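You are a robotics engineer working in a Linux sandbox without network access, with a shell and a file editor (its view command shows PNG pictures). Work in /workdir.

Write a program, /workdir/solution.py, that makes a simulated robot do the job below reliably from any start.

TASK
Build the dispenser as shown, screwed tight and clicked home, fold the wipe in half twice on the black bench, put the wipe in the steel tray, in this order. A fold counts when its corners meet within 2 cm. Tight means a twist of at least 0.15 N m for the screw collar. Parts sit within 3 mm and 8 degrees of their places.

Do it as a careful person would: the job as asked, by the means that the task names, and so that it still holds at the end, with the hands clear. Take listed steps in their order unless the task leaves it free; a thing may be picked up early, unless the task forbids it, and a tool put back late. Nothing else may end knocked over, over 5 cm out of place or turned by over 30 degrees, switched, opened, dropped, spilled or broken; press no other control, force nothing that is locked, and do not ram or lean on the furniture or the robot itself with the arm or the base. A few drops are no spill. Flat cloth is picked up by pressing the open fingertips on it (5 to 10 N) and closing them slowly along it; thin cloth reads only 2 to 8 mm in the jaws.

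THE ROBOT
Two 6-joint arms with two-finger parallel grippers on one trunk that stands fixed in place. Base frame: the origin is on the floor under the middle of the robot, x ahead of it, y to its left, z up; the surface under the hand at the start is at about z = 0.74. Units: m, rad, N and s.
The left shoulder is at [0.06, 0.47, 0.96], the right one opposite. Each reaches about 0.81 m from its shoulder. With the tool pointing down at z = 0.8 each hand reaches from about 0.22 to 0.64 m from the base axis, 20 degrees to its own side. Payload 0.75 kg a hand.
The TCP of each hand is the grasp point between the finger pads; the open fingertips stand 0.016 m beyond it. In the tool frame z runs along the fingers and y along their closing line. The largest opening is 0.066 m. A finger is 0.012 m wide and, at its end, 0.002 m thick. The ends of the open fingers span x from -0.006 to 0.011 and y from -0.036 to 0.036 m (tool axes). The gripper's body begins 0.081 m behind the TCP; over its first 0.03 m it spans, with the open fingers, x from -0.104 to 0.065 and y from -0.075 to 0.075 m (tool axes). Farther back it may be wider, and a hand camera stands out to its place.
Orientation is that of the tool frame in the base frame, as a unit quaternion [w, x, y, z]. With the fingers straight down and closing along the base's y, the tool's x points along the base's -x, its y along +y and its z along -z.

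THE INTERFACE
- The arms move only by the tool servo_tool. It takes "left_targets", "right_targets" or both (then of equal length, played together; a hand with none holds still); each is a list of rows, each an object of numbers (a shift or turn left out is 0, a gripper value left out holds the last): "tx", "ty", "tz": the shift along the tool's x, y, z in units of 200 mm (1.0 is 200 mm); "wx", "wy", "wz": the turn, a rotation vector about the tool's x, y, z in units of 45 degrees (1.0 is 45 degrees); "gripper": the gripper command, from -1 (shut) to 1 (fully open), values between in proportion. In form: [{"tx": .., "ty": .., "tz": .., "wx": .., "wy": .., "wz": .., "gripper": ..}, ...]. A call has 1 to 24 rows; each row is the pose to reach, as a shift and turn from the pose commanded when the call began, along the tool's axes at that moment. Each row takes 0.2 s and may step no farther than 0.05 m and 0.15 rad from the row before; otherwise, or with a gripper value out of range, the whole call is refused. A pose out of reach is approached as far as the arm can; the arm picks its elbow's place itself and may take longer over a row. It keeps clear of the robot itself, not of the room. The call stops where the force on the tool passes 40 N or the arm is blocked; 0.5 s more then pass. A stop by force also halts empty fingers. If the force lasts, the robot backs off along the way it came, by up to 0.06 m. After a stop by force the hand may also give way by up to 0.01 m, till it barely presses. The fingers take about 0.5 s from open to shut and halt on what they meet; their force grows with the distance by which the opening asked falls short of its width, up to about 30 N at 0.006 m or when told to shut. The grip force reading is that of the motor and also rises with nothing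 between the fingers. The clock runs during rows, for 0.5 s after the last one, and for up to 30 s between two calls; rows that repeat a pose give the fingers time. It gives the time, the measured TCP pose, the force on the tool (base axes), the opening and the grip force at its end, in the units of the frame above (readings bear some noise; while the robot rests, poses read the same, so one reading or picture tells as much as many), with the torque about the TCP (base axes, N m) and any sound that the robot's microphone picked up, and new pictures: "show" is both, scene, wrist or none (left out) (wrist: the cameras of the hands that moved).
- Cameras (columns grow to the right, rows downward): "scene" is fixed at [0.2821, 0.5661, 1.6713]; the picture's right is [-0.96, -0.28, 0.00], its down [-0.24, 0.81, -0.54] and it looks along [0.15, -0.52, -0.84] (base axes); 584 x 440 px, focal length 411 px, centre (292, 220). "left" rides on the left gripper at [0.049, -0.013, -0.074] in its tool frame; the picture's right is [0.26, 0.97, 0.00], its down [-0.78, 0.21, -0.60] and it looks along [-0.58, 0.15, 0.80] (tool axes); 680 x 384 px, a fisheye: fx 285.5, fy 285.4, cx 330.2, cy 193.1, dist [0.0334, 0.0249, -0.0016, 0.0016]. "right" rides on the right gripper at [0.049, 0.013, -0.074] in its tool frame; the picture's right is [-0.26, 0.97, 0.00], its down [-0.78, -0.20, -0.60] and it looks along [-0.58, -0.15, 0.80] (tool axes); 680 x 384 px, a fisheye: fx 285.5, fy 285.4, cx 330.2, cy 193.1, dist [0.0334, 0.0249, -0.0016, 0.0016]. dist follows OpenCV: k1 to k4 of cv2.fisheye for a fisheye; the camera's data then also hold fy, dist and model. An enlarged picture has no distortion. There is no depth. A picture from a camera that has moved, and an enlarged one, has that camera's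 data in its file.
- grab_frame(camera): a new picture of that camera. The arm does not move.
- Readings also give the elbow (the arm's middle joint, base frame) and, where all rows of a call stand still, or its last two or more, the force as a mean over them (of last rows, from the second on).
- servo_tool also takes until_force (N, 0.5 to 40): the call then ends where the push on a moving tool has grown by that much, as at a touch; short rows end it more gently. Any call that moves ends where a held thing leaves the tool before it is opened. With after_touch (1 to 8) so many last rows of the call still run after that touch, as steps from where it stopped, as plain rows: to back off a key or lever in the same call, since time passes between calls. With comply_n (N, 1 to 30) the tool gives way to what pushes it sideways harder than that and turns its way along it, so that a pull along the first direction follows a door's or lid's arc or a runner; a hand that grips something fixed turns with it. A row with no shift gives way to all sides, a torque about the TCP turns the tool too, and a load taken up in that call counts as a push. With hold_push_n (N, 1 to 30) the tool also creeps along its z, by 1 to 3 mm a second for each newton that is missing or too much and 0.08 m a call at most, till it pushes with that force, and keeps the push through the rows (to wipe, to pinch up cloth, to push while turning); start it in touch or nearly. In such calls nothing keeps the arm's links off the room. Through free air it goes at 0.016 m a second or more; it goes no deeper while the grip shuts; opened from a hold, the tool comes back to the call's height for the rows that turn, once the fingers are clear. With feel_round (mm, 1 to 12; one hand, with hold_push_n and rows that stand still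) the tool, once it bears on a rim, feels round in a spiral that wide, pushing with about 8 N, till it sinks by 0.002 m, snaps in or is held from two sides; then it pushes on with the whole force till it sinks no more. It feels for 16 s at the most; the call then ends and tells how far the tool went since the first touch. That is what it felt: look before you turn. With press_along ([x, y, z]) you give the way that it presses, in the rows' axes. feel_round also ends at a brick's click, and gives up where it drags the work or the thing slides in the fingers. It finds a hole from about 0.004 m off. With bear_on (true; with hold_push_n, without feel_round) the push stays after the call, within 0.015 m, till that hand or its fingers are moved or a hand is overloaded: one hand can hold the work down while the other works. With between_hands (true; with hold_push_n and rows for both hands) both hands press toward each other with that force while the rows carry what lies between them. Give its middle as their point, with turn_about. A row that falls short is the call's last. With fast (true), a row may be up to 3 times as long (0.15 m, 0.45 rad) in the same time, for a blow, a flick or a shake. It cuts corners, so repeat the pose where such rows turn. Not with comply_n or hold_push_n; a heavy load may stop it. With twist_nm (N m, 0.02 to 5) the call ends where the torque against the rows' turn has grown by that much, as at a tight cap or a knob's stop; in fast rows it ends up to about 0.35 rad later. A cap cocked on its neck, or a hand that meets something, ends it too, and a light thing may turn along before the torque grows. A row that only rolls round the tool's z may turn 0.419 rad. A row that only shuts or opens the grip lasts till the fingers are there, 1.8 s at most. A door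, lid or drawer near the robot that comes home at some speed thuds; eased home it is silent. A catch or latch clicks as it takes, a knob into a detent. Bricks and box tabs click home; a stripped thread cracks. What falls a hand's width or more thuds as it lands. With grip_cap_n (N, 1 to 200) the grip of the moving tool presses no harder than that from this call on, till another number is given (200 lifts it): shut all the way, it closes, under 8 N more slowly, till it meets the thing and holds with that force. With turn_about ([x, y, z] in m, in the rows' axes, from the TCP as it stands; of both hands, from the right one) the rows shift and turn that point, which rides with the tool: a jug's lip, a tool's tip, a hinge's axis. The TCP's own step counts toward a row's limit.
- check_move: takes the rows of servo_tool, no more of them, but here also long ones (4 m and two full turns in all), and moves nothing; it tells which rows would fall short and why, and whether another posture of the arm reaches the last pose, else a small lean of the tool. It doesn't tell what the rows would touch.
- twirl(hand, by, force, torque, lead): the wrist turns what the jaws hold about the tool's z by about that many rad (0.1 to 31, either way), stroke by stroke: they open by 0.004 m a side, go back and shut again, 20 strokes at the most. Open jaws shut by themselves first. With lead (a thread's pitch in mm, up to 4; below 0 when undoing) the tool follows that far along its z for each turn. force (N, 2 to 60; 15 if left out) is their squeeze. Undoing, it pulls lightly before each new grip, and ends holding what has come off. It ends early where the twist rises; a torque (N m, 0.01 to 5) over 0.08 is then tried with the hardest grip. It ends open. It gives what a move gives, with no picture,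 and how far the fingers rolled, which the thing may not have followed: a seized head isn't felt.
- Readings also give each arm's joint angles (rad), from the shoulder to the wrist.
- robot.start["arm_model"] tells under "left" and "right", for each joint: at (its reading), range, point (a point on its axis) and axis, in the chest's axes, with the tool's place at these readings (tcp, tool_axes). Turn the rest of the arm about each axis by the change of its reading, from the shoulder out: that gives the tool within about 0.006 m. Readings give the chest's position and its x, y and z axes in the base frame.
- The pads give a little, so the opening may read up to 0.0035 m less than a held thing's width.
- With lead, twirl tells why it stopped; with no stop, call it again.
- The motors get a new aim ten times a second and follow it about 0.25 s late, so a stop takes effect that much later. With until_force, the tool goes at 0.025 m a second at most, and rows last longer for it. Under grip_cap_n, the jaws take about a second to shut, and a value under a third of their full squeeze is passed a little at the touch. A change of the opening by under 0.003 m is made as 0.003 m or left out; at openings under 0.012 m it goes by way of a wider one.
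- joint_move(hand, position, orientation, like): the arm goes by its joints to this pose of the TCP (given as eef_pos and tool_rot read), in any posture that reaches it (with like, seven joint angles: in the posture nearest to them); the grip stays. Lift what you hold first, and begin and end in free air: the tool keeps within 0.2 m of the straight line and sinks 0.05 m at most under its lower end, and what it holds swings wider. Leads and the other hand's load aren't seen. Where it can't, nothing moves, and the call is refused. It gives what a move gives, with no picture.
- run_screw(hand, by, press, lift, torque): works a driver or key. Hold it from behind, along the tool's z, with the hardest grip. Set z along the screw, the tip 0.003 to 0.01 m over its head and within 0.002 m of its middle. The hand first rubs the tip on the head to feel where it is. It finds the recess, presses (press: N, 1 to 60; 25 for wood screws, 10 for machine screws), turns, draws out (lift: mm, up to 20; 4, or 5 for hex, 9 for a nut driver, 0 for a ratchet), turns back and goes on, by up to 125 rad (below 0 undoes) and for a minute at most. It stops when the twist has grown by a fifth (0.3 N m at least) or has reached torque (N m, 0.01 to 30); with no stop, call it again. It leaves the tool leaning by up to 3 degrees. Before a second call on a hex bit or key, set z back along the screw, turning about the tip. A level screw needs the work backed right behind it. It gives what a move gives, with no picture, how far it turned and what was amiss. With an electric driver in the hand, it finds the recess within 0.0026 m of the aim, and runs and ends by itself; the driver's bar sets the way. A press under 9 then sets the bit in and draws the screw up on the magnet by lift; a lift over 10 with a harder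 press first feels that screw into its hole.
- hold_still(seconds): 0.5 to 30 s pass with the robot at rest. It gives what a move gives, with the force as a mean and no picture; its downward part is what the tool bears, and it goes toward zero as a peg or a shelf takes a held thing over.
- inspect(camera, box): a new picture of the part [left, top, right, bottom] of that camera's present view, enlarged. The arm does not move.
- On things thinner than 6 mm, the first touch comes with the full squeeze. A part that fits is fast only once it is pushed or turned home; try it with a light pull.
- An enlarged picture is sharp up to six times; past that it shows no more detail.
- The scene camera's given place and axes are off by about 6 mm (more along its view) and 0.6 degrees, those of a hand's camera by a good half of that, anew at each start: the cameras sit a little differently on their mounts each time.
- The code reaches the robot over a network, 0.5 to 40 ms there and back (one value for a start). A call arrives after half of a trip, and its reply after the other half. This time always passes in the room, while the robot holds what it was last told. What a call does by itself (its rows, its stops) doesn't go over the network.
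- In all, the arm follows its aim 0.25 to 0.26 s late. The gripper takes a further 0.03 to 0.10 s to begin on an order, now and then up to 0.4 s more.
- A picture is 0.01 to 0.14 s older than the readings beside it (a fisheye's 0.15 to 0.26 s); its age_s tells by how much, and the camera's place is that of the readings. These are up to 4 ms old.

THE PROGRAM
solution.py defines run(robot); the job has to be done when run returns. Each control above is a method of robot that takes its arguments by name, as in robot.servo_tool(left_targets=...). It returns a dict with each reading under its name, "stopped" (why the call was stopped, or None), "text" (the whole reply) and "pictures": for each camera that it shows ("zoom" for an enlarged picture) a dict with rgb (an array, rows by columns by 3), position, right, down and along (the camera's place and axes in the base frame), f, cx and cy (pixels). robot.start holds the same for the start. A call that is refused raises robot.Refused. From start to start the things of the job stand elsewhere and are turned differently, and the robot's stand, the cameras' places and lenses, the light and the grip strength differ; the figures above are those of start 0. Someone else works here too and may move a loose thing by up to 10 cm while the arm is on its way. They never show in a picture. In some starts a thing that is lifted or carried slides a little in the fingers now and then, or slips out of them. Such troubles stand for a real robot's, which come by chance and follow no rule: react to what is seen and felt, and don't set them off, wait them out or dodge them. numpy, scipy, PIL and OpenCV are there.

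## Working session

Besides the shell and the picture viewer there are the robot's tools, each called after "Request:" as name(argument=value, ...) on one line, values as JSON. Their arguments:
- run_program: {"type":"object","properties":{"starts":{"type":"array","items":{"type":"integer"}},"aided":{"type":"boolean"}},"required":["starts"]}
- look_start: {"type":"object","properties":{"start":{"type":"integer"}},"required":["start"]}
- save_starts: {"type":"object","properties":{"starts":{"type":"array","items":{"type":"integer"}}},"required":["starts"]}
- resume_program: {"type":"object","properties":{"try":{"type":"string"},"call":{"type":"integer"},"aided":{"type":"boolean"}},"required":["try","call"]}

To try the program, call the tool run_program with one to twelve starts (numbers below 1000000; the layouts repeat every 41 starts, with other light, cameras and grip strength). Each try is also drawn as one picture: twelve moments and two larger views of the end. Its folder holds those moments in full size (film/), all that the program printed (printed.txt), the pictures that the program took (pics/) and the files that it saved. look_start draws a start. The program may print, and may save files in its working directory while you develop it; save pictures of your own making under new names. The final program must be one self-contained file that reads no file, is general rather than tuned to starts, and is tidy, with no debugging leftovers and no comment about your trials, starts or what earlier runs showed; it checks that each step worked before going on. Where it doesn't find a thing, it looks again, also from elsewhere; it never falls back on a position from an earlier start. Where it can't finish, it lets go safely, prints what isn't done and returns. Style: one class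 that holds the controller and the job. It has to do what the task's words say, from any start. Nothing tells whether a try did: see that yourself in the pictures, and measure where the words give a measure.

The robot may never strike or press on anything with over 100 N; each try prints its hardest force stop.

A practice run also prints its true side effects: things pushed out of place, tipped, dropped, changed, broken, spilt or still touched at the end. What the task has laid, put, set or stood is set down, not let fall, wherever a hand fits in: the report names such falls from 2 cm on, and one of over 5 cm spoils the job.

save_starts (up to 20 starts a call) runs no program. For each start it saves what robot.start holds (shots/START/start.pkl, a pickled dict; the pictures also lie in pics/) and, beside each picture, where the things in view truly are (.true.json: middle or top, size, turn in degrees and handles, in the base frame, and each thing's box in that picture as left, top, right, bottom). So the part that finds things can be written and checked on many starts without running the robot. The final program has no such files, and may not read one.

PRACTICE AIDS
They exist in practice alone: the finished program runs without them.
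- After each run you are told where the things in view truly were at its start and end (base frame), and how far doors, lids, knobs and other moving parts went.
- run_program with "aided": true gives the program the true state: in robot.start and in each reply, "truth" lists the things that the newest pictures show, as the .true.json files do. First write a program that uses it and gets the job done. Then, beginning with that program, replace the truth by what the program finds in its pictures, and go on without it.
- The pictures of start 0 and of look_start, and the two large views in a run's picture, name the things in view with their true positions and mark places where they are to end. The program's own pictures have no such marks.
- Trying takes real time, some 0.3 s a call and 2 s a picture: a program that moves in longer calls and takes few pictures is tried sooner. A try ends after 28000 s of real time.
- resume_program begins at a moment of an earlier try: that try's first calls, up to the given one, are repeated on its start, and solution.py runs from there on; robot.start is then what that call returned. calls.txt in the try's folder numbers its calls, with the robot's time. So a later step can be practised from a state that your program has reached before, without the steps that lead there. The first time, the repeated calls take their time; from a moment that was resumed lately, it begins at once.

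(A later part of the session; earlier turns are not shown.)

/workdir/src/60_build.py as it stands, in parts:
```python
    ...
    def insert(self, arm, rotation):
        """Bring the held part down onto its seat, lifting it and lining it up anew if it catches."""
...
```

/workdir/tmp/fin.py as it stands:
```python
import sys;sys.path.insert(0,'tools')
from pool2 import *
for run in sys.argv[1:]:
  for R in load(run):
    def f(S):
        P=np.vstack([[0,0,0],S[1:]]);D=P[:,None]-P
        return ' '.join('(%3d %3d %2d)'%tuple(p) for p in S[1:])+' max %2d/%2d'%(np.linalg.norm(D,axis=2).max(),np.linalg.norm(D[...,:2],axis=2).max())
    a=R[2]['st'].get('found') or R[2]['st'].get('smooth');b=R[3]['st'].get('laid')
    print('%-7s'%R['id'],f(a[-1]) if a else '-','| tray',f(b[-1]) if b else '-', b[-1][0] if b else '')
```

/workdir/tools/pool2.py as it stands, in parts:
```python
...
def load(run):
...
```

```bash
cd /workdir && python tmp/fin.py 035 036 037 038 039; python tools/pool2.py 2 039; python tools/pool2.py 1 039; cat tools/pool2.py
```

```text
039/83  l  sk +0 ln+0.6 r  sk -0 ln+0.6 w [2.1 1.9] B-tip [-35. -27.] I-tip [-53. -34.] O-tip [-47. -26.] A [ -7. -13.]
039/84  l  sk +0 ln+0.6 r  sk -0 ln+0.6 w [3.6 2.4] B-tip [-29. -20.] I-tip [-26. -25.] O-tip [-24. -27.] A [-1. -1.]
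039/86  l  sk -0 ln+0.6 r  sk +0 ln+0.8 w [2.3 1.7] B-tip [-51. -24.] I-tip [-43. -25.] O-tip [-39. -21.] A [ 3. -5.]
039/88  l  sk -0 ln+0.8 r  sk +0 ln+0.8 w [2.1 1.5] B-tip [-43. -14.] I-tip [-35. -22.] O-tip [-38. -26.] A [ 2. -1.]
039/90  l  sk +0 ln+0.6 r  sk -0 ln+0.8 w [2.3 1.9] B-tip [-25. -30.] I-tip [-32. -30.] O-tip [-26. -23.] A [12.  1.]
039/91  l  sk +0 ln+0.6 r  sk -0 ln+0.6 w [2.  1.8] B-tip [-26. -25.] I-tip [-22. -15.] O-tip [-21. -16.] A [ 3. -4.]
039/93  l  sk +0 ln+0.5 r  sk -0 ln+0.8 w [3.  2.3] B-tip [-40. -13.] I-tip [-47. -20.] O-tip [-41. -23.] A [  1. -10.]
039/94  l  sk -0 ln+0.6 r  sk +0 ln+0.7 w [1.8 2.3] B-tip [-24.  -9.] I-tip [-24. -14.] O-tip [-20. -36.] A [-3.  3.]
039/95  r  sk +0 ln+0.7 lf sk -0 ln+0.6 w [0.  2.5 1.5 2.1] B-tip [-31. -20.] I-tip [-53. -22.] O-tip [-27. -32.] A [16. -4.]
039/96  l  sk -0 ln+0.6 r  sk +0 ln+0.8 w [2.7 2.2] B-tip [-26. -18.] I-tip [-58. -22.] O-tip [-54. -17.] A [-4. -9.]
039/97  l  sk +0 ln+0.6 r  sk -0 ln+0.6 w [2.8 2. ] B-tip [-22. -31.] I-tip [-38. -31.] O-tip [-32. -38.] A [  5. -12.]
039/83  l  sk +0 ln-0.1 r  sk +0 ln-0.1 w [1.8 0.  1.6] n 2 [24. 14.] [ 23. -14.] -> [-11.  15.   3.] [-6. 11.  0.]
039/84  l  sk +0 ln-0.1 r  sk +0 ln-0.1 w [2.4 2.1] n 2 [12.  5.] [-6. -3.] -> [1. 2. 5.] [ 8. 10.  1.]
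039/86  l  sk -0 ln-0.1 r  sk -0 ln-0.1 w [2.3 1.7] n 2 [-2. 14.] [  4. -13.] -> [3. 6. 1.] [10. 11.  1.]
039/88  l  sk +0 ln+0.5 r  sk -0 ln-0.1 w [1.4 1.8] n 2 [ 53. -34.] [ 5. 41.] -> [-6. 10.  8.] [12. 12.  2.]
039/90  l  sk -6 ln-0.2 r  sk -0 ln-0.2 w [1.9 1.5] n 2 [37. -7.] [16.  9.] -> [10.  2.  1.] [-4.  7.  0.]
039/91  l  sk -0 ln-0.1 r  sk +0 ln-0.1 w [1.8 2. ] n 2 [16. 12.] [  7. -11.] -> [1. 4. 4.] [11.  7.  1.]
039/93  l  sk -0 ln+0.0 r  sk -0 ln-0.1 w [1.5 1.5] n 2 [5. 8.] [-10.  -7.] -> [0. 4. 5.] [7. 2. 1.]
039/94  l  sk -6 ln-0.2 r  sk -0 ln-0.1 w [2.3 2.1] n 2 [16. 13.] [  5. -12.] -> [5. 2. 4.] [12. 18.  1.]
039/95  l  sk -0 ln+0.2 rf sk -0 ln+0.1 w [2.7 1.5] n 2 [  5. -10.] [-13.  13.] -> [11.  5. 19.] [ 8. 13.  1.]
039/96  l  sk +0 ln+0.1 r  sk +0 ln-0.1 w [2.  1.5] n 2 [-16.  26.] [ 13. -24.] -> [-7. 10. 14.] [4. 6. 4.]
039/97  l  sk +0 ln-0.1 r  sk -0 ln-0.1 w [2.4 2. ] n 2 [5. 3.] [-1. -1.] -> [-1. 14. 14.] [5. 2. 6.]
import re,sys,glob,pickle,numpy as np
np.set_printoptions(precision=1,suppress=True,linewidth=220)
def tup(s):return [np.array(list(map(float,t.split()))) for t in re.findall(r'\(([-\d. ]+)\)',s)]
def load(run):
    out=[]
    for d in sorted(glob.glob(f'/workdir/runs/{run}_start*'),key=lambda d:int(d.split('start')[1])):
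        L=open(d+'/log.txt').read().split('\n');ph=0;R={'id':run+'/'+d.split('start')[1],1:dict(p=[],seen=[],at=[],st={},w=[]),2:dict(p=[],seen=[],at=[],st={},w=[]),3:dict(p=[],seen=[],at=[],st={},w=[]),9:dict(p=[],seen=[],at=[],st={},w=[])}
        for l in L:
            w=l.split(' ',2)[-1]
            if w.startswith('PLAN'):ph=int(w.split()[1])
            if not ph:continue
            r=R[ph]
            if w.startswith('SEEN'):
                t=tup(w);n=int(w.split('#')[1]);r['seen'].append(dict(miss=t[0],truth=t[1:],n=n,blunt=float(w.split('blunt')[1].split()[0])))
            if w.startswith('stance '):
                s=r['seen'].pop();C=pickle.load(open(d+'/t%02d.pkl'%s['n'],'rb'))['corner'];b=C[:,0]+C[:,1]
                yaw=float(w.split('yaw')[1].split()[0]);rel=(yaw-np.degrees(np.arctan2(b[1],b[0]))+90)%360-90
                flip=rel>90;sk=(rel-180*flip)*np.sign(np.linalg.det(C))
                r['p'].append(dict(arm=w.split()[1][0],skew=sk,flip=flip,lean=float(w.split('lean')[1].split()[0]),seen=s,C=C))
            if w.startswith('touch') and r['p'] and not r['at']:
                v=np.array(list(map(float,re.findall(r'\[([^\]]+)\]',w)[1].split())));r['p'][-1]['err']=v@r['p'][-1]['C'][:3,:3]
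            if w.startswith('WIDTHS'):r['w'].append([float(x)*1000 for x in w.split()[1:]])
            if w.startswith('AT'):r['at'].append(tup(w))
            if w.startswith('STACK'):r['st'].setdefault(w.split()[2],[]).append(np.array(tup(w)))
        out.append(R)
    return out
if __name__=='__main__':
  for run in sys.argv[2:]:
    for R in load(run):
        r=R[int(sys.argv[1])]
        if not r['p'] or 'laid' not in r['st']:continue
        s=' '.join('%s%s sk%+3.0f ln%+.1f'%(p['arm'],'f' if p['flip'] else ' ',p['skew'],p['lean']) for p in r['p'][:2])+' w '+str(np.round(sum(r['w'],[]),1))
        if sys.argv[1]=='1':print('%-7s'%R['id'],s,'n',len(r['seen'])//2,*[x['truth'][0][:2] for x in r['seen'][:2] if x['truth']],'->',*[x[1] for x in r['st']['laid'][:2]])
        elif 'smooth' in r['st']:
            S=r['st']['smooth'][0];tip=r['at'][0][0]
            print('%-7s'%R['id'],s,'B-tip',(S[0]-tip)[:2],'I-tip',(S[0]+S[2]-tip)[:2],'O-tip',(S[0]+S[3]-tip)[:2],'A',S[1][:2])Traceback (most recent call last):
  File "/workdir/tmp/fin.py", line 4, in <module>
    for R in load(run):
             ~~~~^^^^^
  File "/workdir/tools/pool2.py", line 10, in load
    if w.startswith('PLAN'):ph=int(w.split()[1])
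                               ~~~^^^^^^^^^^^^^^
ValueError: invalid literal for int() with base 10: '22.2277'
```

```bash
cd /workdir && python tmp/fin.py 037 038 039; python tools/pool2.py 2 037 038;  python tools/pool2.py 1 037 038; cat dev/spy2.py | head -80; cat dev/cloth19.py; cat dev/full1.py
```

```text
037/41  (  1  -3  0) (  2   9 14) ( 10  -7  9) max 18/17 | tray ( -1  -2  1) (  9  12 13) ( 14  -7  7) max 20/19 [-22.  23.   2.]
037/42  - | tray - 
037/44  (  6  -7  5) ( 18 -33 11) ( 30 -41  1) max 50/50 | tray - 
037/46  (  1  -6  2) ( 12 -19  4) ( 14 -17  5) max 22/22 | tray (  1  -1  1) ( 15  -4  5) ( 21  -3  6) max 22/21 [ 15. -16.   1.]
037/49  ( -2 -10  0) ( -8  -2 10) ( -8  -9  9) max 15/12 | tray ( -4  -5  1) ( -5   5 16) (  5  -4  7) max 18/13 [36. 25.  1.]
037/50  ( -1 -14  2) ( -6  -7 11) ( -2  -7 10) max 14/14 | tray ( -2  -7  6) ( -1   4 10) ( 10   3 10) max 16/15 [16.  7.  2.]
037/52  ( 10 -10  2) (-16   3 14) (  1  11 14) max 31/29 | tray (  5  -4  1) (-10  16 12) ( 15  15 13) max 27/25 [-12.  11.   1.]
037/53  ( 41  -6  2) (-14 -31 13) (103  97 18) max 173/173 | tray ( 49 -10  3) ( -9 -30 15) (  5  -9 12) max 62/61 [ 4. 22.  1.]
037/55  ( -6  -4  0) (-19 -11 14) (-23  -5 11) max 26/23 | tray ( -6   0  1) (-21 -10 11) (-22 -10 13) max 27/24 [23. 24.  0.]
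037/57  (  2 -23  8) (-11 -16 14) (  8   1 18) max 26/25 | tray ( 11 -19 12) ( -1 -10 17) ( 12   6 14) max 25/25 [5. 3. 2.]
037/58  (  9 -17  5) (  4 -14  4) (  7 -10 12) max 19/19 | tray (  7 -14  9) (  5  -6  6) ( 18  -9  8) max 21/20 [-8. 35.  3.]
037/60  (  1  -7  0) (-15 -11  6) (-12  -6 13) max 19/18 | tray (  1  -4  0) ( -9  -9 14) (  0  -3 17) max 18/12 [12.  9.  1.]
038/2   (  2  -7  4) ( 16   0 14) ( 22  -6  4) max 23/22 | tray (  5  -6  4) ( 26   6 15) ( 35  -8  3) max 36/35 [-30.  24.   3.]
038/4   (  2  -2  7) (  4   0 14) (  8   2 19) max 20/ 8 | tray ( -2   5  6) (  4   8 13) (  9   9 16) max 20/12 [ 9. -7.  2.]
038/5   (  0  -7  0) ( -1  -3  9) (  4 -10  6) max 12/10 | tray ( -2  -3  1) (  3  14 12) ( 16   1  5) max 20/18 [8. 0. 1.]
038/7   (  1   0  2) (  9  -5  5) ( 10 -12  7) max 17/15 | tray (  0   4  2) ( 13   7  5) ( 15   1  8) max 17/15 [ 14. -19.   2.]
038/8   ( -2  36  2) ( 30   2 16) ( 30  11 20) max 48/46 | tray (  2  40  3) ( 36  10 19) ( 37  19 23) max 48/45 [-18.  -5.   1.]
038/9   (-23 -15  6) (-16 -28 10) (-14 -33  8) max 36/35 | tray (  0  12  3) (  9  -1 10) ( 15  -5  6) max 22/22 [-18.  30.   2.]
038/10  ( -1  -5  2) (  6 -15  2) (  9 -11  5) max 16/16 | tray ( -2   0  4) (  6  -4  7) ( 16  -3 10) max 19/18 [-5.  1.  1.]
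038/12  (  8   6  1) (  6  15 27) ( 26  14 16) max 33/29 | tray ( 12   9  1) ( 12  22 29) ( 33  20 20) max 43/38 [-8.  3.  1.]
038/14  (-19  21  9) ( 13  15  2) ( -1  13  3) max 33/32 | tray (-19  25 11) ( 16  24  3) (  4  22  5) max 35/35 [ 13. -16.   1.]
038/15  (  0  -9  2) ( 11   0 12) ( 13   2 13) max 20/17 | tray ( -2  -3  1) ( 13  17 12) ( 16  16 12) max 28/26 [  5. -15.   1.]
038/18  (  4  -2 11) (  6  -8 13) (  5 -17 11) max 20/17 | tray (  1   4 11) (  7   0 14) ( 12 -12  8) max 19/19 [1. 9. 1.]
038/47  (  8   8  1) (-16  15  2) ( 12  -2  5) max 32/32 | tray ( 14   7  1) ( -9  19  4) ( 13   2  8) max 28/27 [-2. 17.  1.]
039/83  ( -7 -13  0) (-18  -7 10) (-12   1  6) max 21/19 | tray ( -5 -12  1) (-16  -6 12) (-12   1  8) max 20/17 [18. -3.  1.]
039/84  ( -1  -1  2) (  3  -5  7) (  5  -7  7) max 11/ 8 | tray (  0   1  3) (  8   3  5) ( 11   1  7) max 13/11 [1. 1. 3.]
039/86  (  3  -5  2) (  8  -1 17) ( 12   3 16) max 20/12 | tray (  0   0  7) (  4   6 19) (  9  10 20) max 24/13 [28.  8.  1.]
039/88  (  2  -1  9) (  8  -8 13) (  5 -12 16) max 20/13 | tray (  0  10  7) ( 10  14 12) (  8   6 16) max 20/17 [ 0. -7.  1.]
039/90  ( 12   1  1) ( -7   0  7) ( -1   7  9) max 19/19 | tray ( -5   1  4) ( -4   8 10) (  2  17  9) max 19/17 [-3.  6.  1.]
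039/91  (  3  -4  1) (  4  10 10) (  5   9  9) max 16/14 | tray (  2   0  2) (  9  13  9) ( 12  11  8) max 18/16 [-19.  19.   2.]
039/93  (  1 -10  1) ( -7  -7 12) ( -1  -9 12) max 15/10 | tray (  4  -5  2) (  0   1 12) (  8   1 12) max 14/ 8 [13.  0.  1.]
039/94  ( -3   3  0) (  0  -5 12) (  4 -27  7) max 31/30 | tray ( -4   6  3) (  4   6 13) ( 13 -14  9) max 26/26 [ 13. -12.   1.]
039/95  ( 16  -4  1) (-22  -2  0) (  4 -12  7) max 38/38 | tray ( 15 -10  1) (-10 -44  7) (  8 -24  0) max 45/45 [-8. 90.  1.]
039/96  ( -4  -9  6) (-32  -4 13) (-28   1 14) max 34/32 | tray ( -4  -6  5) (-32  -8 10) (-28  -4 10) max 34/32 [24. 10.  1.]
039/97  (  5 -12 11) (-16   0  0) (-10  -7  8) max 26/24 | tray (  6  -9 14) (-15   8  2) ( -6   1  9) max 29/27 [11. 22.  2.]
039/99  - | tray - 
037/41  l  sk+11 ln+0.5 r  sk +0 ln+0.7 w [2.5 1.9] B-tip [-38. -29.] I-tip [-36. -20.] O-tip [-28. -36.] A [ 1. -3.]
037/44  l  sk -0 ln+0.6 r  sk +0 ln+0.6 w [1.9 1.6 2.2] B-tip [-45.   6.] I-tip [-27. -27.] O-tip [-15. -35.] A [ 6. -7.]
037/46  l  sk +0 ln+0.6 r  sk -0 ln+0.7 w [2.2 1.6 3.2] B-tip [-34. -15.] I-tip [-22. -34.] O-tip [-20. -32.] A [ 1. -6.]
037/49  l  sk -0 ln+0.6 r  sk +0 ln+0.8 w [3.  1.5 3.6] B-tip [-24. -18.] I-tip [-32. -20.] O-tip [-32. -27.] A [ -2. -10.]
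037/50  l  sk +0 ln+0.6 r  sk -0 ln+0.6 w [3.2 2.5] B-tip [-18. -21.] I-tip [-24. -28.] O-tip [-20. -28.] A [ -1. -14.]
037/52  r  sk -0 ln+0.7 l  sk-11 ln+0.5 w [2.2 2.1] B-tip [-36. -36.] I-tip [-52. -33.] O-tip [-35. -25.] A [ 10. -10.]
037/53  r  sk +0 ln+0.6 l  sk -0 ln+0.6 w [2.  7.9] B-tip [-24.  -7.] I-tip [-38. -38.] O-tip [79. 90.] A [41. -6.]
037/55  lf sk+11 ln+0.6 r  sk -0 ln+0.7 w [2.4 2.1] B-tip [-18. -26.] I-tip [-37. -37.] O-tip [-41. -31.] A [-6. -4.]
037/57  l  sk+11 ln+0.6 r  sk +0 ln+0.7 w [2.2 2.2] B-tip [-35.  -3.] I-tip [-46. -19.] O-tip [-27.  -2.] A [  2. -23.]
037/58  l  sk +0 ln+0.6 r  sk -0 ln+0.8 w [3.  3.4] B-tip [-31. -21.] I-tip [-27. -35.] O-tip [-24. -31.] A [  9. -17.]
037/60  l  sk +0 ln+0.6 r  sk -0 ln+0.6 w [2.4 2. ] B-tip [-25. -21.] I-tip [-40. -32.] O-tip [-37. -27.] A [ 1. -7.]
038/2   l  sk +0 ln+0.6 r  sk -0 ln+0.6 w [1.9 1.8] B-tip [-50. -13.] I-tip [-34. -13.] O-tip [-28. -19.] A [ 2. -7.]
038/4   l  sk +0 ln+0.5 r  sk -0 ln+0.8 w [2.2 2. ] B-tip [-39. -25.] I-tip [-35. -25.] O-tip [-31. -23.] A [ 2. -2.]
038/5   l  sk -0 ln+0.6 r  sk +0 ln+0.6 w [2.8 2. ] B-tip [-35. -18.] I-tip [-36. -21.] O-tip [-31. -28.] A [ 0. -7.]
038/7   l  sk +0 ln+0.6 r  sk -0 ln+0.6 w [3.  2.7] B-tip [-36. -19.] I-tip [-27. -24.] O-tip [-26. -31.] A [1. 0.]
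038/8   r  sk +0 ln+0.6 l  sk -0 ln+0.5 w [1.5 2.2 1.5 8.7 1.9] B-tip [-54. -33.] I-tip [-24. -31.] O-tip [-24. -22.] A [-2. 36.]
038/9   l  sk +0 ln+0.6 r  sk -0 ln+0.6 w [1.9 2.7] B-tip [-10.   8.] I-tip [-26. -20.] O-tip [-24. -25.] A [-23. -15.]
038/10  l  sk -0 ln+0.6 r  sk +0 ln+0.7 w [2.9 2.4] B-tip [-45. -24.] I-tip [-39. -39.] O-tip [-36. -35.] A [-1. -5.]
038/12  r  sk -0 ln+0.7 l  sk +0 ln+0.6 w [1.9 8.6] B-tip [-47. -38.] I-tip [-41. -23.] O-tip [-21. -24.] A [8. 6.]
038/14  lf sk +0 ln+0.5 r  sk -0 ln+0.7 w [1.8 2.1] B-tip [-29. -28.] I-tip [-16. -13.] O-tip [-30. -15.] A [-19.  21.]
038/15  l  sk -0 ln+0.6 r  sk +0 ln+0.6 w [3.1 1.9] B-tip [-49. -26.] I-tip [-38. -26.] O-tip [-36. -24.] A [ 0. -9.]
038/18  l  sk +0 ln+0.6 r  sk -0 ln+0.8 w [2.3 2.3] B-tip [-57. -20.] I-tip [-51. -28.] O-tip [-52. -37.] A [ 4. -2.]
038/47  r  sk +0 ln+0.7 lf sk -0 ln+0.7 w [1.8 2.9] B-tip [-27.   0.] I-tip [-43.  15.] O-tip [-15.  -2.] A [8. 8.]
037/41  l  sk +0 ln-0.1 r  sk -0 ln-0.1 w [2.2 1.6] n 2 [ 1. 14.] [  3. -13.] -> [4. 4. 4.] [ 7. 11.  1.]
037/44  l  sk -0 ln-0.1 r  sk -0 ln-0.1 w [2.2 1.9] n 2 [-2. 15.] [  1. -14.] -> [-5. 11.  6.] [14.  7.  1.]
037/46  l  sk +0 ln-0.1 r  sk +0 ln-0.1 w [1.8 1.6] n 2 [ 8. 16.] [  8. -16.] -> [3. 7. 1.] [13.  4.  1.]
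037/49  l  sk-11 ln-0.4 r  sk-11 ln-0.3 w [2.4 2.1] n 4 [64. 25.] [5. 3.] -> [18.  3.  1.] [21. 17.  0.]
037/50  l  sk -0 ln-0.1 r  sk +0 ln-0.1 w [2.2 2. ] n 4 [70. 31.] [13. -2.] -> [-8.  5.  0.] [-3.  5.  0.]
037/52  l  sk -0 ln+0.1 r  sk -0 ln-0.1 w [1.9 2.1] n 2 [14.  9.] [29. -7.] -> [-1.  4.  0.] [2. 7. 1.]
037/53  l  sk +0 ln-0.1 r  sk-11 ln-0.3 w [0.9 2.6 1.5] n 5 [-7. 29.] [87. -8.] -> [ 1. 52. 10.] [-7.  6.  0.]
037/55  l  sk -0 ln+0.1 r  sk +0 ln-0.1 w [2.1 1.8] n 2 [9. 6.] [ 4. -5.] -> [-7.  0. 11.] [ 8. 11.  1.]
037/57  l  sk -0 ln-0.1 r  sk -0 ln-0.1 w [2.2 1.5] n 3 [66. 20.] [15.  2.] -> [-1.  4. 11.] [-21.  13.   0.]
037/58  l  sk -0 ln-0.1 r  sk -0 ln-0.1 w [2.1 1.5] n 2 [13.  5.] [12. -5.] -> [-3. 15. 13.] [2. 2. 1.]
037/60  l  sk -0 ln+0.0 r  sk +0 ln-0.1 w [2. 2.] n 2 [6. 9.] [-15.  -7.] -> [-3.  7.  5.] [4. 6. 1.]
038/2   l  sk -0 ln-0.1 r  sk -0 ln-0.1 w [1.9 2. ] n 2 [ 1. 24.] [  2. -22.] -> [-4.  9.  7.] [11.  2.  1.]
038/4   l  sk -0 ln-0.1 r  sk -0 ln-0.1 w [2.5 2. ] n 2 [ 2. 15.] [ -5. -14.] -> [1. 6. 8.] [11. 15.  1.]
038/5   l  sk -0 ln-0.1 r  sk -0 ln-0.1 w [1.7 2.2] n 2 [-16.  25.] [ -6. -25.] -> [3. 9. 3.] [16.  1.  2.]
038/7   l  sk +0 ln-0.1 r  sk -0 ln-0.1 w [1.9 1.9] n 2 [ 0. 19.] [  0. -18.] -> [8. 2. 4.] [ 9.  9. 11.]
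038/8   l  sk -0 ln-0.1 r  sk -6 ln-0.3 w [1.9 1.9] n 4 [-24.  24.] [ 46. -17.] -> [43.  6.  1.] [-48.  25.  18.]
038/9   l  sk -0 ln-0.1 r  sk +0 ln-0.1 w [1.5 1.9] n 2 [30. 14.] [-7.  0.] -> [-12. -18.   7.] [19. 13.  1.]
038/10  l  sk -0 ln-0.1 r  sk -0 ln-0.1 w [2.2 2.2] n 2 [18. 16.] [ 22. -15.] -> [2. 3. 4.] [3. 4. 1.]
038/12  l  sk -0 ln-0.1 r  sk +0 ln-0.1 w [1.8 1.7] n 2 [4. 6.] [40. -3.] -> [12.  9.  1.] [8. 9. 0.]
038/14  l  sk +0 ln+0.1 r  sk +0 ln-0.1 w [2.1 2.1] n 5 [33. 17.] [-1. -4.] -> [-11. -11.   7.] [-6. 24.  8.]
038/15  l  sk -0 ln-0.1 r  sk -0 ln-0.1 w [1.9 1.9] n 2 [9. 5.] [ 0. -5.] -> [1. 9. 2.] [4. 6. 1.]
038/18  l  sk -0 ln-0.1 r  sk +0 ln-0.1 w [1.7 1.7] n 2 [-25.  12.] [-32. -11.] -> [6. 7. 8.] [14.  3.  1.]
038/47  l  sk +0 ln+0.5 rf sk -0 ln+0.1 w [1.9 1.6] n 2 [5. 0.] [-14.   1.] -> [6. 1. 3.] [12.  8.  1.]
class Spy:
    def __init__(s,robot,job):s.r=robot;s.j=job;s.start=robot.start;s.Refused=robot.Refused
    def __getattr__(s,name):
        def f(**a):
            r=getattr(s.r,name)(**a)
            for w in r.get('truth',None) or []:
                if w['name']=='wipe' and r.get('pictures'):s.j.own=np.array(w['own_corners']);s.j.wc=np.array(w['centre'])
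            return r
        return f
def fmt(P):return ' '.join('('+' '.join(str(int(round(v))) for v in p*1000)+')' for p in P)
def seen(j,arm,corner,miss,bare,blunt):
    d=j.own+j.gauge-corner[:3,3];low=d[(d[:,2]<0.02)&(norm(d)<0.09)];R=corner[:3,:3]
    j.note('SEEN',j.phase,arm.name[0],fmt([(miss@R)[:2]]),'truth',fmt(low@R),'bare',bare,'blunt %.1f'%(blunt*1000),'#%d'%(j.n-1))
def layers(j,tag,C,ids):
    P=apply(np.linalg.inv(C),(j.own+j.gauge)[ids]);j.note('STACK',j.phase,tag,fmt(np.vstack([P[0],P[1:]-P[0]])),'max',round(1000*norm(P[:,None]-P).max()))
def ends(j,tag):
    c=j.own+j.gauge
    for ids,o in((j.order[:2],j.order[3]),(j.order[:1:-1],j.order[0])):
        y=unit((c[o]-c[ids[0]])*[1,1,0]);x=np.cross(y,Z);x*=np.sign(x@(j.wc+j.gauge-c[o]))
        layers(j,tag,pose([*c[ids[0],:2],BENCH],np.c_[x,y,Z]),ids)
def planned(j,p):
    w=getattr(p,'work',None);j.phase=3 if w is None else {'fold_once':1,'fold_again':2,'slide':9}[w.__name__]
    j.note('PLAN',j.phase,'%.1f'%p.cost,*['%s%.1f'%(r.arm.name[0],r.cost) for r in p.routes],j.mm(p.result) if w else '')
    if j.phase==1:
        a,b=[int(np.argmin(norm(j.own-r.source[:3,3]))) for r in p.routes];j.order=[(2*a-b)%4,a,b,(2*b-a)%4]
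    if j.phase==2 and norm(j.own[j.order[2]]-p.routes[0].source[:3,3])>0.1:j.order=j.order[::-1]
def probe(j,name,tag):
    if name!='wipe':return Dev.probe(j,name,tag)
    if tag not in('down','laid','smooth','slid','found'):return
    j.shot(tag,j.wc,0.17 if j.phase in(0,1,9) else 0.13)
    if tag=='down':
        for r in j.routes:
            I=np.linalg.inv(r.target);tip=apply(j.tool(r.arm),TIP)
            j.note('AT',j.phase,tag,r.arm.name[0],'tip',fmt([apply(I,tip)]),'corners',fmt([apply(I,p) for p in j.own+j.gauge if norm(p-tip)<0.07]),'w','%.1f'%(r.arm.width*1000))
    elif j.phase in(1,9) and hasattr(j,'order'):ends(j,tag)
    elif j.phase==2:layers(j,tag,j.routes[0].target,j.order)
    elif j.phase==3:
        T=j.routes[0].target;layers(j,tag,pose(apply(T,(0.15,0.15,0.004)),T[:3,:3]*[-1,-1,1]),j.order)
Cloth.seen=seen;Cloth.planned=planned;Cloth.probe=probe;Cloth.phase=0
def built(j,keep):
    for n in STEPS:
        p=j.places.pop(n);j.set_place('stem' if n=='pump' else n,j.seats(n)[0])
        if keep:j.places['loose '+n]=p
def main(j,robot):
    j.robot=Spy(robot,j);j.begin();built(j,j.layout not in(11,13,14,47,12))
    j.survey=j.build_dispenser=lambda:None
    j.work();j.shot('end',j.wc,0.13)
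def survey(j):
    w=[t for t in j.robot.start['truth'] if t['name']=='wipe'][0];j.wc=np.array(w['centre']);own=j.own=np.array(w['own_corners'])
    DispenserJob.survey(j);j.note('errors',j.left.errors,j.right.errors);j.save('survey')
    j.wipe=np.array([j.places[f'corner {i}'].pose[:3,3] for i in range(4)]);j.wipe[:,2]=BENCH
    j.gauge=(j.wipe.mean(0)-own.mean(0))*[1,1,0];j.note('GAUGE',j.gauge)
Cloth.survey=survey
def trace(j,tag,view,form,fit,guess,others=()):
    if fit.support<0.6:return Dev.trace(j,tag,view,form,fit,guess,others)
    j.note(tag,'sup %.2f n %d'%(fit.support,fit.count),offset(guess,fit.pose,form.middle),'at',apply(fit.pose,form.middle))
Cloth.trace=trace
probe2=Cloth.probe
def probe3(j,name,tag):
    if tag not in('turn','pressed','tight'):probe2(j,name,tag)
Cloth.probe=probe3
def main(j,robot):
    j.robot=Spy(robot,j);j.work();j.shot('end',j.wc,0.13);j.probe('cover','end')
```

```bash
cd /workdir && cat > tmp/seq.py <<'EOF'
import sys;sys.path.insert(0,'tools')
from pool2 import *
f=lambda p:'(%3d %3d %2d)'%tuple(p)
g=lambda p:'(%3d %3d)'%tuple(p[:2])
for run in sys.argv[1:]:
  for R in load(run):
    r=R[2]
    if 'smooth' not in r['st']:continue
    tip=r['at'][0][0];C=r['at'][0][1:];top=[c-tip for c in C if c[2]>6]
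    L=r['st']['laid'][0];S=r['st']['smooth'][0];p=[q for q in r['p'] if q['arm']==r['p'][0]['arm']][-1]
    bite=[(p['seen']['miss']+15+p['err'][:2]-t[:2]) for t in p['seen']['truth']]
    print('%-7s'%R['id'],'bite',*map(g,bite),'held',*map(f,top),'| laid B',g(L[0]-tip),'I',f(L[0]+L[2]-tip*[1,1,0]),'O',f(L[0]+L[3]-tip*[1,1,0]),'| sm dB',g(S[0]-L[0]),'I',f(S[0]+S[2]-tip*[1,1,0]),'O',f(S[0]+S[3]-tip*[1,1,0]))
EOF
python tmp/seq.py 037 038 039; ls runs/039_start96 | head -50
```

```text
037/41  bite (  1   5) ( 13  12) held (  3   3  5) (  8   3 13) | laid B (-43 -23) I (-28 -11 25) O (-26 -24 26) | sm dB (  5  -6) I (-36 -20 15) O (-28 -36 10)
037/44  bite (  4  -1) ( 12  12) held (-46   7 -13) (  3   2  2) (  0  -2 13) | laid B (-52  13) I ( -9 -13 23) O ( 29 -15 26) | sm dB (  7  -7) I (-27 -27 12) O (-15 -35  2)
037/46  bite (  8   1) ( 12  13) held (  6   3  9) ( -1  -2 18) | laid B (-43  -7) I (-25 -20 25) O (-25 -17 23) | sm dB (  9  -8) I (-22 -34  5) O (-20 -32  6)
037/49  bite ( -5  -8) ( 11  12) held ( -7  -5  4) (-10 -10 25) | laid B (-29 -18) I (-26 -14 23) O (-30 -25 25) | sm dB (  5   0) I (-32 -20 11) O (-32 -27 10)
037/50  bite (  8  15) ( 14  12) held (-23 -30 -12) (  1  -4 19) (  1   1 19) | laid B (-24 -16) I (-25 -20 22) O (-15 -13 32) | sm dB (  6  -5) I (-24 -28 12) O (-20 -28 11)
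037/52  bite (  8  19) ( 12  17) held ( -1  -9 23) ( -4  -4 19) | laid B (-41 -31) I (-50 -28 29) O (-25 -22 24) | sm dB (  5  -5) I (-52 -33 15) O (-35 -25 15)
037/53  bite ( 14  17) ( 14  21) held (  4  10 21) | laid B (-25  -3) I (-24 -28 29) O ( 82  94 21) | sm dB (  1  -4) I (-38 -38 14) O ( 79  90 19)
037/55  bite (  2   7) ( 13  15) held (  1   3 16) ( -1   6 21) | laid B (-26 -19) I (-41 -27 18) O (-39 -20 17) | sm dB (  8  -7) I (-37 -37 15) O (-41 -31 12)
037/57  bite (  4  14) ( 16  -7) held (-17 -28  2) (  6   6 14) (  0   3 -1) | laid B (-34  -3) I (-28 -17 29) O ( -5  -1 18) | sm dB ( -1   0) I (-46 -19 15) O (-27  -2 19)
037/58  bite ( 11  10) ( 13  13) held (-21 -33 -11) ( -8 -16 -4) ( -5 -10 19) | laid B (-31 -21) I (-24 -27 17) O (-20 -24 26) | sm dB (  0   0) I (-27 -35  5) O (-24 -31 13)
037/60  bite (  8  10) ( 14  14) held (  6   7 13) ( 15   1 19) | laid B (-29 -17) I (-37 -23 24) O (-29 -22 25) | sm dB (  4  -4) I (-40 -32  7) O (-37 -27 14)
038/2   bite ( 10   0) ( 12  12) held (  3   0  4) (  1  -5 12) | laid B (-57  -7) I (-17  -5 30) O (-21 -14 21) | sm dB (  7  -6) I (-34 -13 15) O (-28 -19  5)
038/4   bite (  0   2) ( 14  13) held (-41 -24 -9) (  1   2  6) (  0   4 22) | laid B (-44 -23) I (-26 -14 32) O (-26 -10 31) | sm dB (  5  -2) I (-35 -25 15) O (-31 -23 20)
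038/5   bite ( 12  -1) ( 12  14) held (  2   5 10) ( -3  -3 16) | laid B (-36 -17) I (-27 -17 23) O (-22 -23 22) | sm dB (  1  -1) I (-36 -21 10) O (-31 -28  7)
038/7   bite (  5   4) ( 14  13) held (  1   5  5) (  1  -2 18) | laid B (-40 -18) I (-25 -17 18) O (-24 -23 20) | sm dB (  4  -1) I (-27 -24  6) O (-26 -31  8)
038/8   bite ( 10   5) ( -1  10) held (  1   3 11) (  2   6  8) | laid B (-54 -31) I (-10 -13 30) O (-11  -5 29) | sm dB (  0  -2) I (-24 -31 17) O (-24 -22 21)
038/9   bite (  5  -7) ( 15  12) held (-36   0 -10) (  2   3  1) ( -1   0 12) | laid B (-16  12) I (-19  -9 26) O (-21 -14 27) | sm dB (  6  -4) I (-26 -20 11) O (-24 -25  9)
038/10  bite (  8  13) ( 12  16) held (  3  -4 22) ( -2  -3 22) | laid B (-50 -22) I (-28 -31 33) O (-31 -10 33) | sm dB (  5  -2) I (-39 -39  3) O (-36 -35  6)
038/12  bite ( 19  12) (  9   3) held ( 10   4 13) (  6  -3 14) | laid B (-56 -36) I (-33 -12 40) O (-21 -12 31) | sm dB (  9  -2) I (-41 -23 28) O (-21 -24 17)
038/14  bite ( -9  17) ( 14  12) held (-48  -5 -11) ( -1   5 20) | laid B (-30 -26) I (-16  -9  9) O (-25  -6 29) | sm dB (  1  -2) I (-16 -13  3) O (-30 -15  4)
038/15  bite (  6  12) ( 12  16) held (  4   1  9) (  3  -3 16) | laid B (-53 -23) I (-29 -22 27) O (-29 -20 28) | sm dB (  4  -3) I (-38 -26 13) O (-36 -24 14)
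038/18  bite ( 10   0) ( 13  13) held (-52 -11 -4) (  2   3  9) (  3  -3 18) | laid B (-60 -14) I (-46 -21 21) O ( 30  -7 30) | sm dB (  3  -6) I (-51 -28 14) O (-52 -37 12)
038/47  bite ( 14   9) ( 15  15) held (-42  13 -7) (  3   1  7) | laid B (-26   0) I (-42  14  3) O (-15  -3  8) | sm dB ( -1   0) I (-43  15  3) O (-15  -2  6)
039/83  bite (  5  19) ( 16  13) held (  9  -4 10) ( 13  -4 15) | laid B (-38 -26) I (-54 -31 16) O ( 29  -9 30) | sm dB (  3  -1) I (-53 -34 11) O (-47 -26  7)
039/84  bite (  3   4) ( 13  12) held (  2  -2 16) ( -7  -8 20) | laid B (-32 -15) I (-29 -18 13) O (-24 -20 17) | sm dB (  3  -5) I (-26 -25  8) O (-24 -27  8)
039/86  bite (  3   2) ( 14  12) held (-49 -22 -5) (  4   2  5) (  9  -3 20) | laid B (-54 -23) I (-27 -18 32) O (-27 -21 27) | sm dB (  3  -1) I (-43 -25 18) O (-39 -21 17)
039/88  bite (  0   0) ( 11  11) held (-40 -20 -11) (  2   7  6) (  3  -7 16) | laid B (-45 -18) I (-22 -17 28) O (-30 -18 37) | sm dB (  2   4) I (-35 -22 14) O (-38 -26 17)
039/90  bite (  5  11) ( 11   7) held (  7  -1 19) (  4   2 16) | laid B (-24 -26) I (-30 -31 11) O (-15 -10 45) | sm dB ( -1  -4) I (-32 -30  8) O (-26 -23 10)
039/91  bite (  7   3) ( 13  13) held (  3   2  5) ( -2  -3 13) | laid B (-33 -19) I (-23  -5 22) O (-22  -8 21) | sm dB (  7  -6) I (-22 -15 11) O (-21 -16 10)
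039/93  bite ( 12   5) ( 13  12) held (  4   1 17) (  7   4 19) | laid B (-46 -12) I (-52 -18 15) O (-46 -20 15) | sm dB (  6  -1) I (-47 -20 13) O (-41 -23 13)
039/94  bite ( -6   0) ( 11  12) held ( -3   0  1) (  0   2 17) | laid B (-29  -2) I (-21  -5 21) O (-21 -30  9) | sm dB (  5  -7) I (-24 -14 13) O (-20 -36  8)
039/95  bite ( 21 -11) (  9  -1) held ( -5  -9 10) (  3   1  6) | laid B (-30 -16) I (-53 -20  1) O (-13 -20 12) | sm dB ( -1  -4) I (-53 -22  1) O (-27 -32  8)
039/96  bite (  5  11) ( 11  15) held (-30 -24 -1) ( 13  -2  6) (  9  -1 12) | laid B (-29 -15) I (-58 -15 21) O ( 24   0 26) | sm dB (  3  -3) I (-58 -22 14) O (-54 -17 15)
039/97  bite ( 10  10) ( 12  15) held (-15 -34 -7) (-15  -9  4) (  0   0 23) | laid B (-25 -27) I (-38 -22 10) O (-29 -26 33) | sm dB (  3  -4) I (-38 -31  1) O (-32 -38  9)
calls.txt
film
film.png
log.txt
pics
printed.txt
solution.py
state_bottle.pkl
state_collar.pkl
state_cover.pkl
state_dish.pkl
state_pump.pkl
state_sleeve.pkl
state_survey.pkl
t00_bottle_done.jpg
t01.pkl
t01_sight_bottle.jpg
t02_pump_done.jpg
t03_collar_done.jpg
t04_collar_screwed.jpg
t05_sleeve_done.jpg
t06_dish_caught.jpg
t07_dish_caught.jpg
t08_dish_caught.jpg
t09_dish_caught.jpg
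t10_dish_done.jpg
t11_cover_caught.jpg
t12_cover_caught.jpg
t13_cover_caught.jpg
t14_cover_caught.jpg
t15_cover_caught.jpg
t16_cover_caught.jpg
t17_cover_caught.jpg
t18_cover_caught.jpg
t19_cover_caught.jpg
t20_cover_caught.jpg
t21_cover_caught.jpg
t22_cover_caught.jpg
t23_cover_caught.jpg
t24_cover_caught.jpg
t25_cover_caught.jpg
t26_cover_caught.jpg
t27_cover_caught.jpg
t28_cover_caught.jpg
t29_cover_done.jpg
t30.pkl
t30_wipe.jpg
t31.pkl
t31_wipe.jpg
t32_found.jpg
```

```bash
cd /workdir && cat tmp/lay2.py; cat > tmp/seq2.py <<'EOF'
import sys;sys.path.insert(0,'tools')
from pool2 import *
f=lambda p:'(%3d %3d %2d)'%tuple(p)
g=lambda p:'(%3d %3d)'%tuple(p[:2])
rows=[]
for run in sys.argv[1:]:
  for R in load(run):
    r=R[2]
    if 'smooth' not in r['st']:continue
    tip=r['at'][0][0];S=r['st']['smooth'][0]
    L=open('runs/'+R['id'].replace('/','_start')+'/log.txt').read().split('\n')
    i=[k for k,l in enumerate(L) if 'PLAN 2' in l][0]
    lay=[l for l in L[i:] if 'stances lay' in l][0].split('stances lay')[1].replace("'bend', ","").replace("'yaw', ","y").replace(',','')
    first=lay.split('] [')[0].split(') (')[-1];second=lay.split('] [')[1].split(') (')[-1]
    C=r['p'][0]['C'];az=np.degrees(np.arctan2(C[1,0],C[0,0]))
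    t=S[0]+(S[2]+S[3])/2-tip
    rows.append((t[0],'%-7s'%R['id'],r['p'][0]['arm'],'top-tip',g(t),'B-tip',g(S[0]-tip),'tip',f(tip),'az %4.0f'%az,(C[:2,3]*1000).round(),first,'|',second,sum(r['w'],[])))
for r in sorted(rows):print(*r[1:-1],np.round(r[-1],1))
EOF
python tmp/seq2.py 037 038 039
```

```text
import sys;sys.path.insert(0,'tools')
from pool2 import *
for run in sys.argv[1:]:
  for R in load(run):
    r=R[2]
    if 'smooth' not in r['st']:continue
    L=open('runs/%s_start%s/log.txt'%tuple(R['id'].split('/'))).read().split('PLAN 2')[-1].split('\n')
    g=lambda k:[list(map(int,m)) for m in re.findall(r'bend (\d+) (\d+) yaw (-?\d+) (-?\d+) (-?\d+)',[l for l in L if 'stances '+k in l][0])]
    h,rt,l=g('haul'),g('return'),g('lay');S=r['st']['smooth'][0];La=r['st']['laid'][0];s=1 if r['p'][0]['arm']=='l' else -1
    f=lambda x,y0,s:'%4d %4d %3d'%(s*(x[2]-y0),x[3],x[4])
    print('%-7s'%R['id'],r['p'][0]['arm']+' f'[int(r['p'][0]['flip'])],'C:',' |'.join(f(x,h[0][2],s) for x in (rt[1],*l[:3])),'  M:',' |'.join(f(x,h[1][2],-s) for x in (l[3],l[5])),' I',S[2].astype(int),'O',S[3].astype(int))Traceback (most recent call last):
  File "/workdir/tmp/seq2.py", line 14, in <module>
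    first=lay.split('] [')[0].split(') (')[-1];second=lay.split('] [')[1].split(') (')[-1]
                                                      ~~~~~~~~~~~~~~~~^^^
IndexError: list index out of range
```

```bash
cd /workdir && ls runs/039_start96 | tail -n 42 | tr '\n' ' '; ls runs/039_start83 | tail -n 42 | tr '\n' ' '; ls runs/039_start84 | tail -n 42 | tr '\n' ' ';  ls runs/039_start91 | tail -n 42 | tr '\n' ' '
```

```text
t33_corner.jpg t34.pkl t34_corner.jpg t35.pkl t35_corner.jpg t36.pkl t36_corner.jpg t37.pkl t37_corner.jpg t38.pkl t38_corner.jpg t39_down.jpg t40_laid.jpg t41.pkl t41_wipe.jpg t42_found.jpg t43_slid.jpg t44.pkl t44_wipe.jpg t45_found.jpg t46.pkl t46_corner.jpg t47.pkl t47_corner.jpg t48.pkl t48_corner.jpg t49_down.jpg t50_laid.jpg t51_smooth.jpg t52.pkl t52_wipe.jpg t53_found.jpg t54.pkl t54_wipe.jpg t55.pkl t55_corner.jpg t56_down.jpg t57_laid.jpg t58.pkl t58_tray.jpg t59_end.jpg t60_cover_end.jpg t14_found.jpg t15.pkl t15_corner.jpg t16.pkl t16_corner.jpg t17.pkl t17_corner.jpg t18.pkl t18_corner.jpg t19.pkl t19_corner.jpg t20.pkl t20_corner.jpg t21.pkl t21_corner.jpg t22_down.jpg t23_laid.jpg t24.pkl t24_wipe.jpg t25_found.jpg t26.pkl t26_corner.jpg t27.pkl t27_corner.jpg t28.pkl t28_corner.jpg t29_down.jpg t30_laid.jpg t31_smooth.jpg t32.pkl t32_wipe.jpg t33_found.jpg t34.pkl t34_wipe.jpg t35.pkl t35_corner.jpg t36_down.jpg t37_laid.jpg t38.pkl t38_tray.jpg t39_end.jpg t40_cover_end.jpg t40.pkl t40_wipe.jpg t41_found.jpg t42.pkl t42_corner.jpg t43.pkl t43_corner.jpg t44.pkl t44_corner.jpg t45.pkl t45_corner.jpg t46.pkl t46_corner.jpg t47.pkl t47_corner.jpg t48_down.jpg t49_laid.jpg t50.pkl t50_wipe.jpg t51_found.jpg t52.pkl t52_corner.jpg t53.pkl t53_corner.jpg t54.pkl t54_corner.jpg t55_down.jpg t56_laid.jpg t57_smooth.jpg t58.pkl t58_wipe.jpg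 t59_found.jpg t60.pkl t60_wipe.jpg t61.pkl t61_corner.jpg t62_down.jpg t63_laid.jpg t64.pkl t64_tray.jpg t65_end.jpg t66_cover_end.jpg t14_corner.jpg t15.pkl t15_corner.jpg t16.pkl t16_corner.jpg t17.pkl t17_corner.jpg t18.pkl t18_corner.jpg t19.pkl t19_corner.jpg t20_down.jpg t21_laid.jpg t22.pkl t22_wipe.jpg t23_found.jpg t24_slid.jpg t25.pkl t25_wipe.jpg t26_found.jpg t27.pkl t27_corner.jpg t28.pkl t28_corner.jpg t29.pkl t29_corner.jpg t30_down.jpg t31_laid.jpg t32_smooth.jpg t33.pkl t33_wipe.jpg t34_found.jpg t35.pkl t35_wipe.jpg t36.pkl t36_corner.jpg t37_down.jpg t38_laid.jpg t39.pkl t39_tray.jpg t40_end.jpg t41_cover_end.jpg 
```

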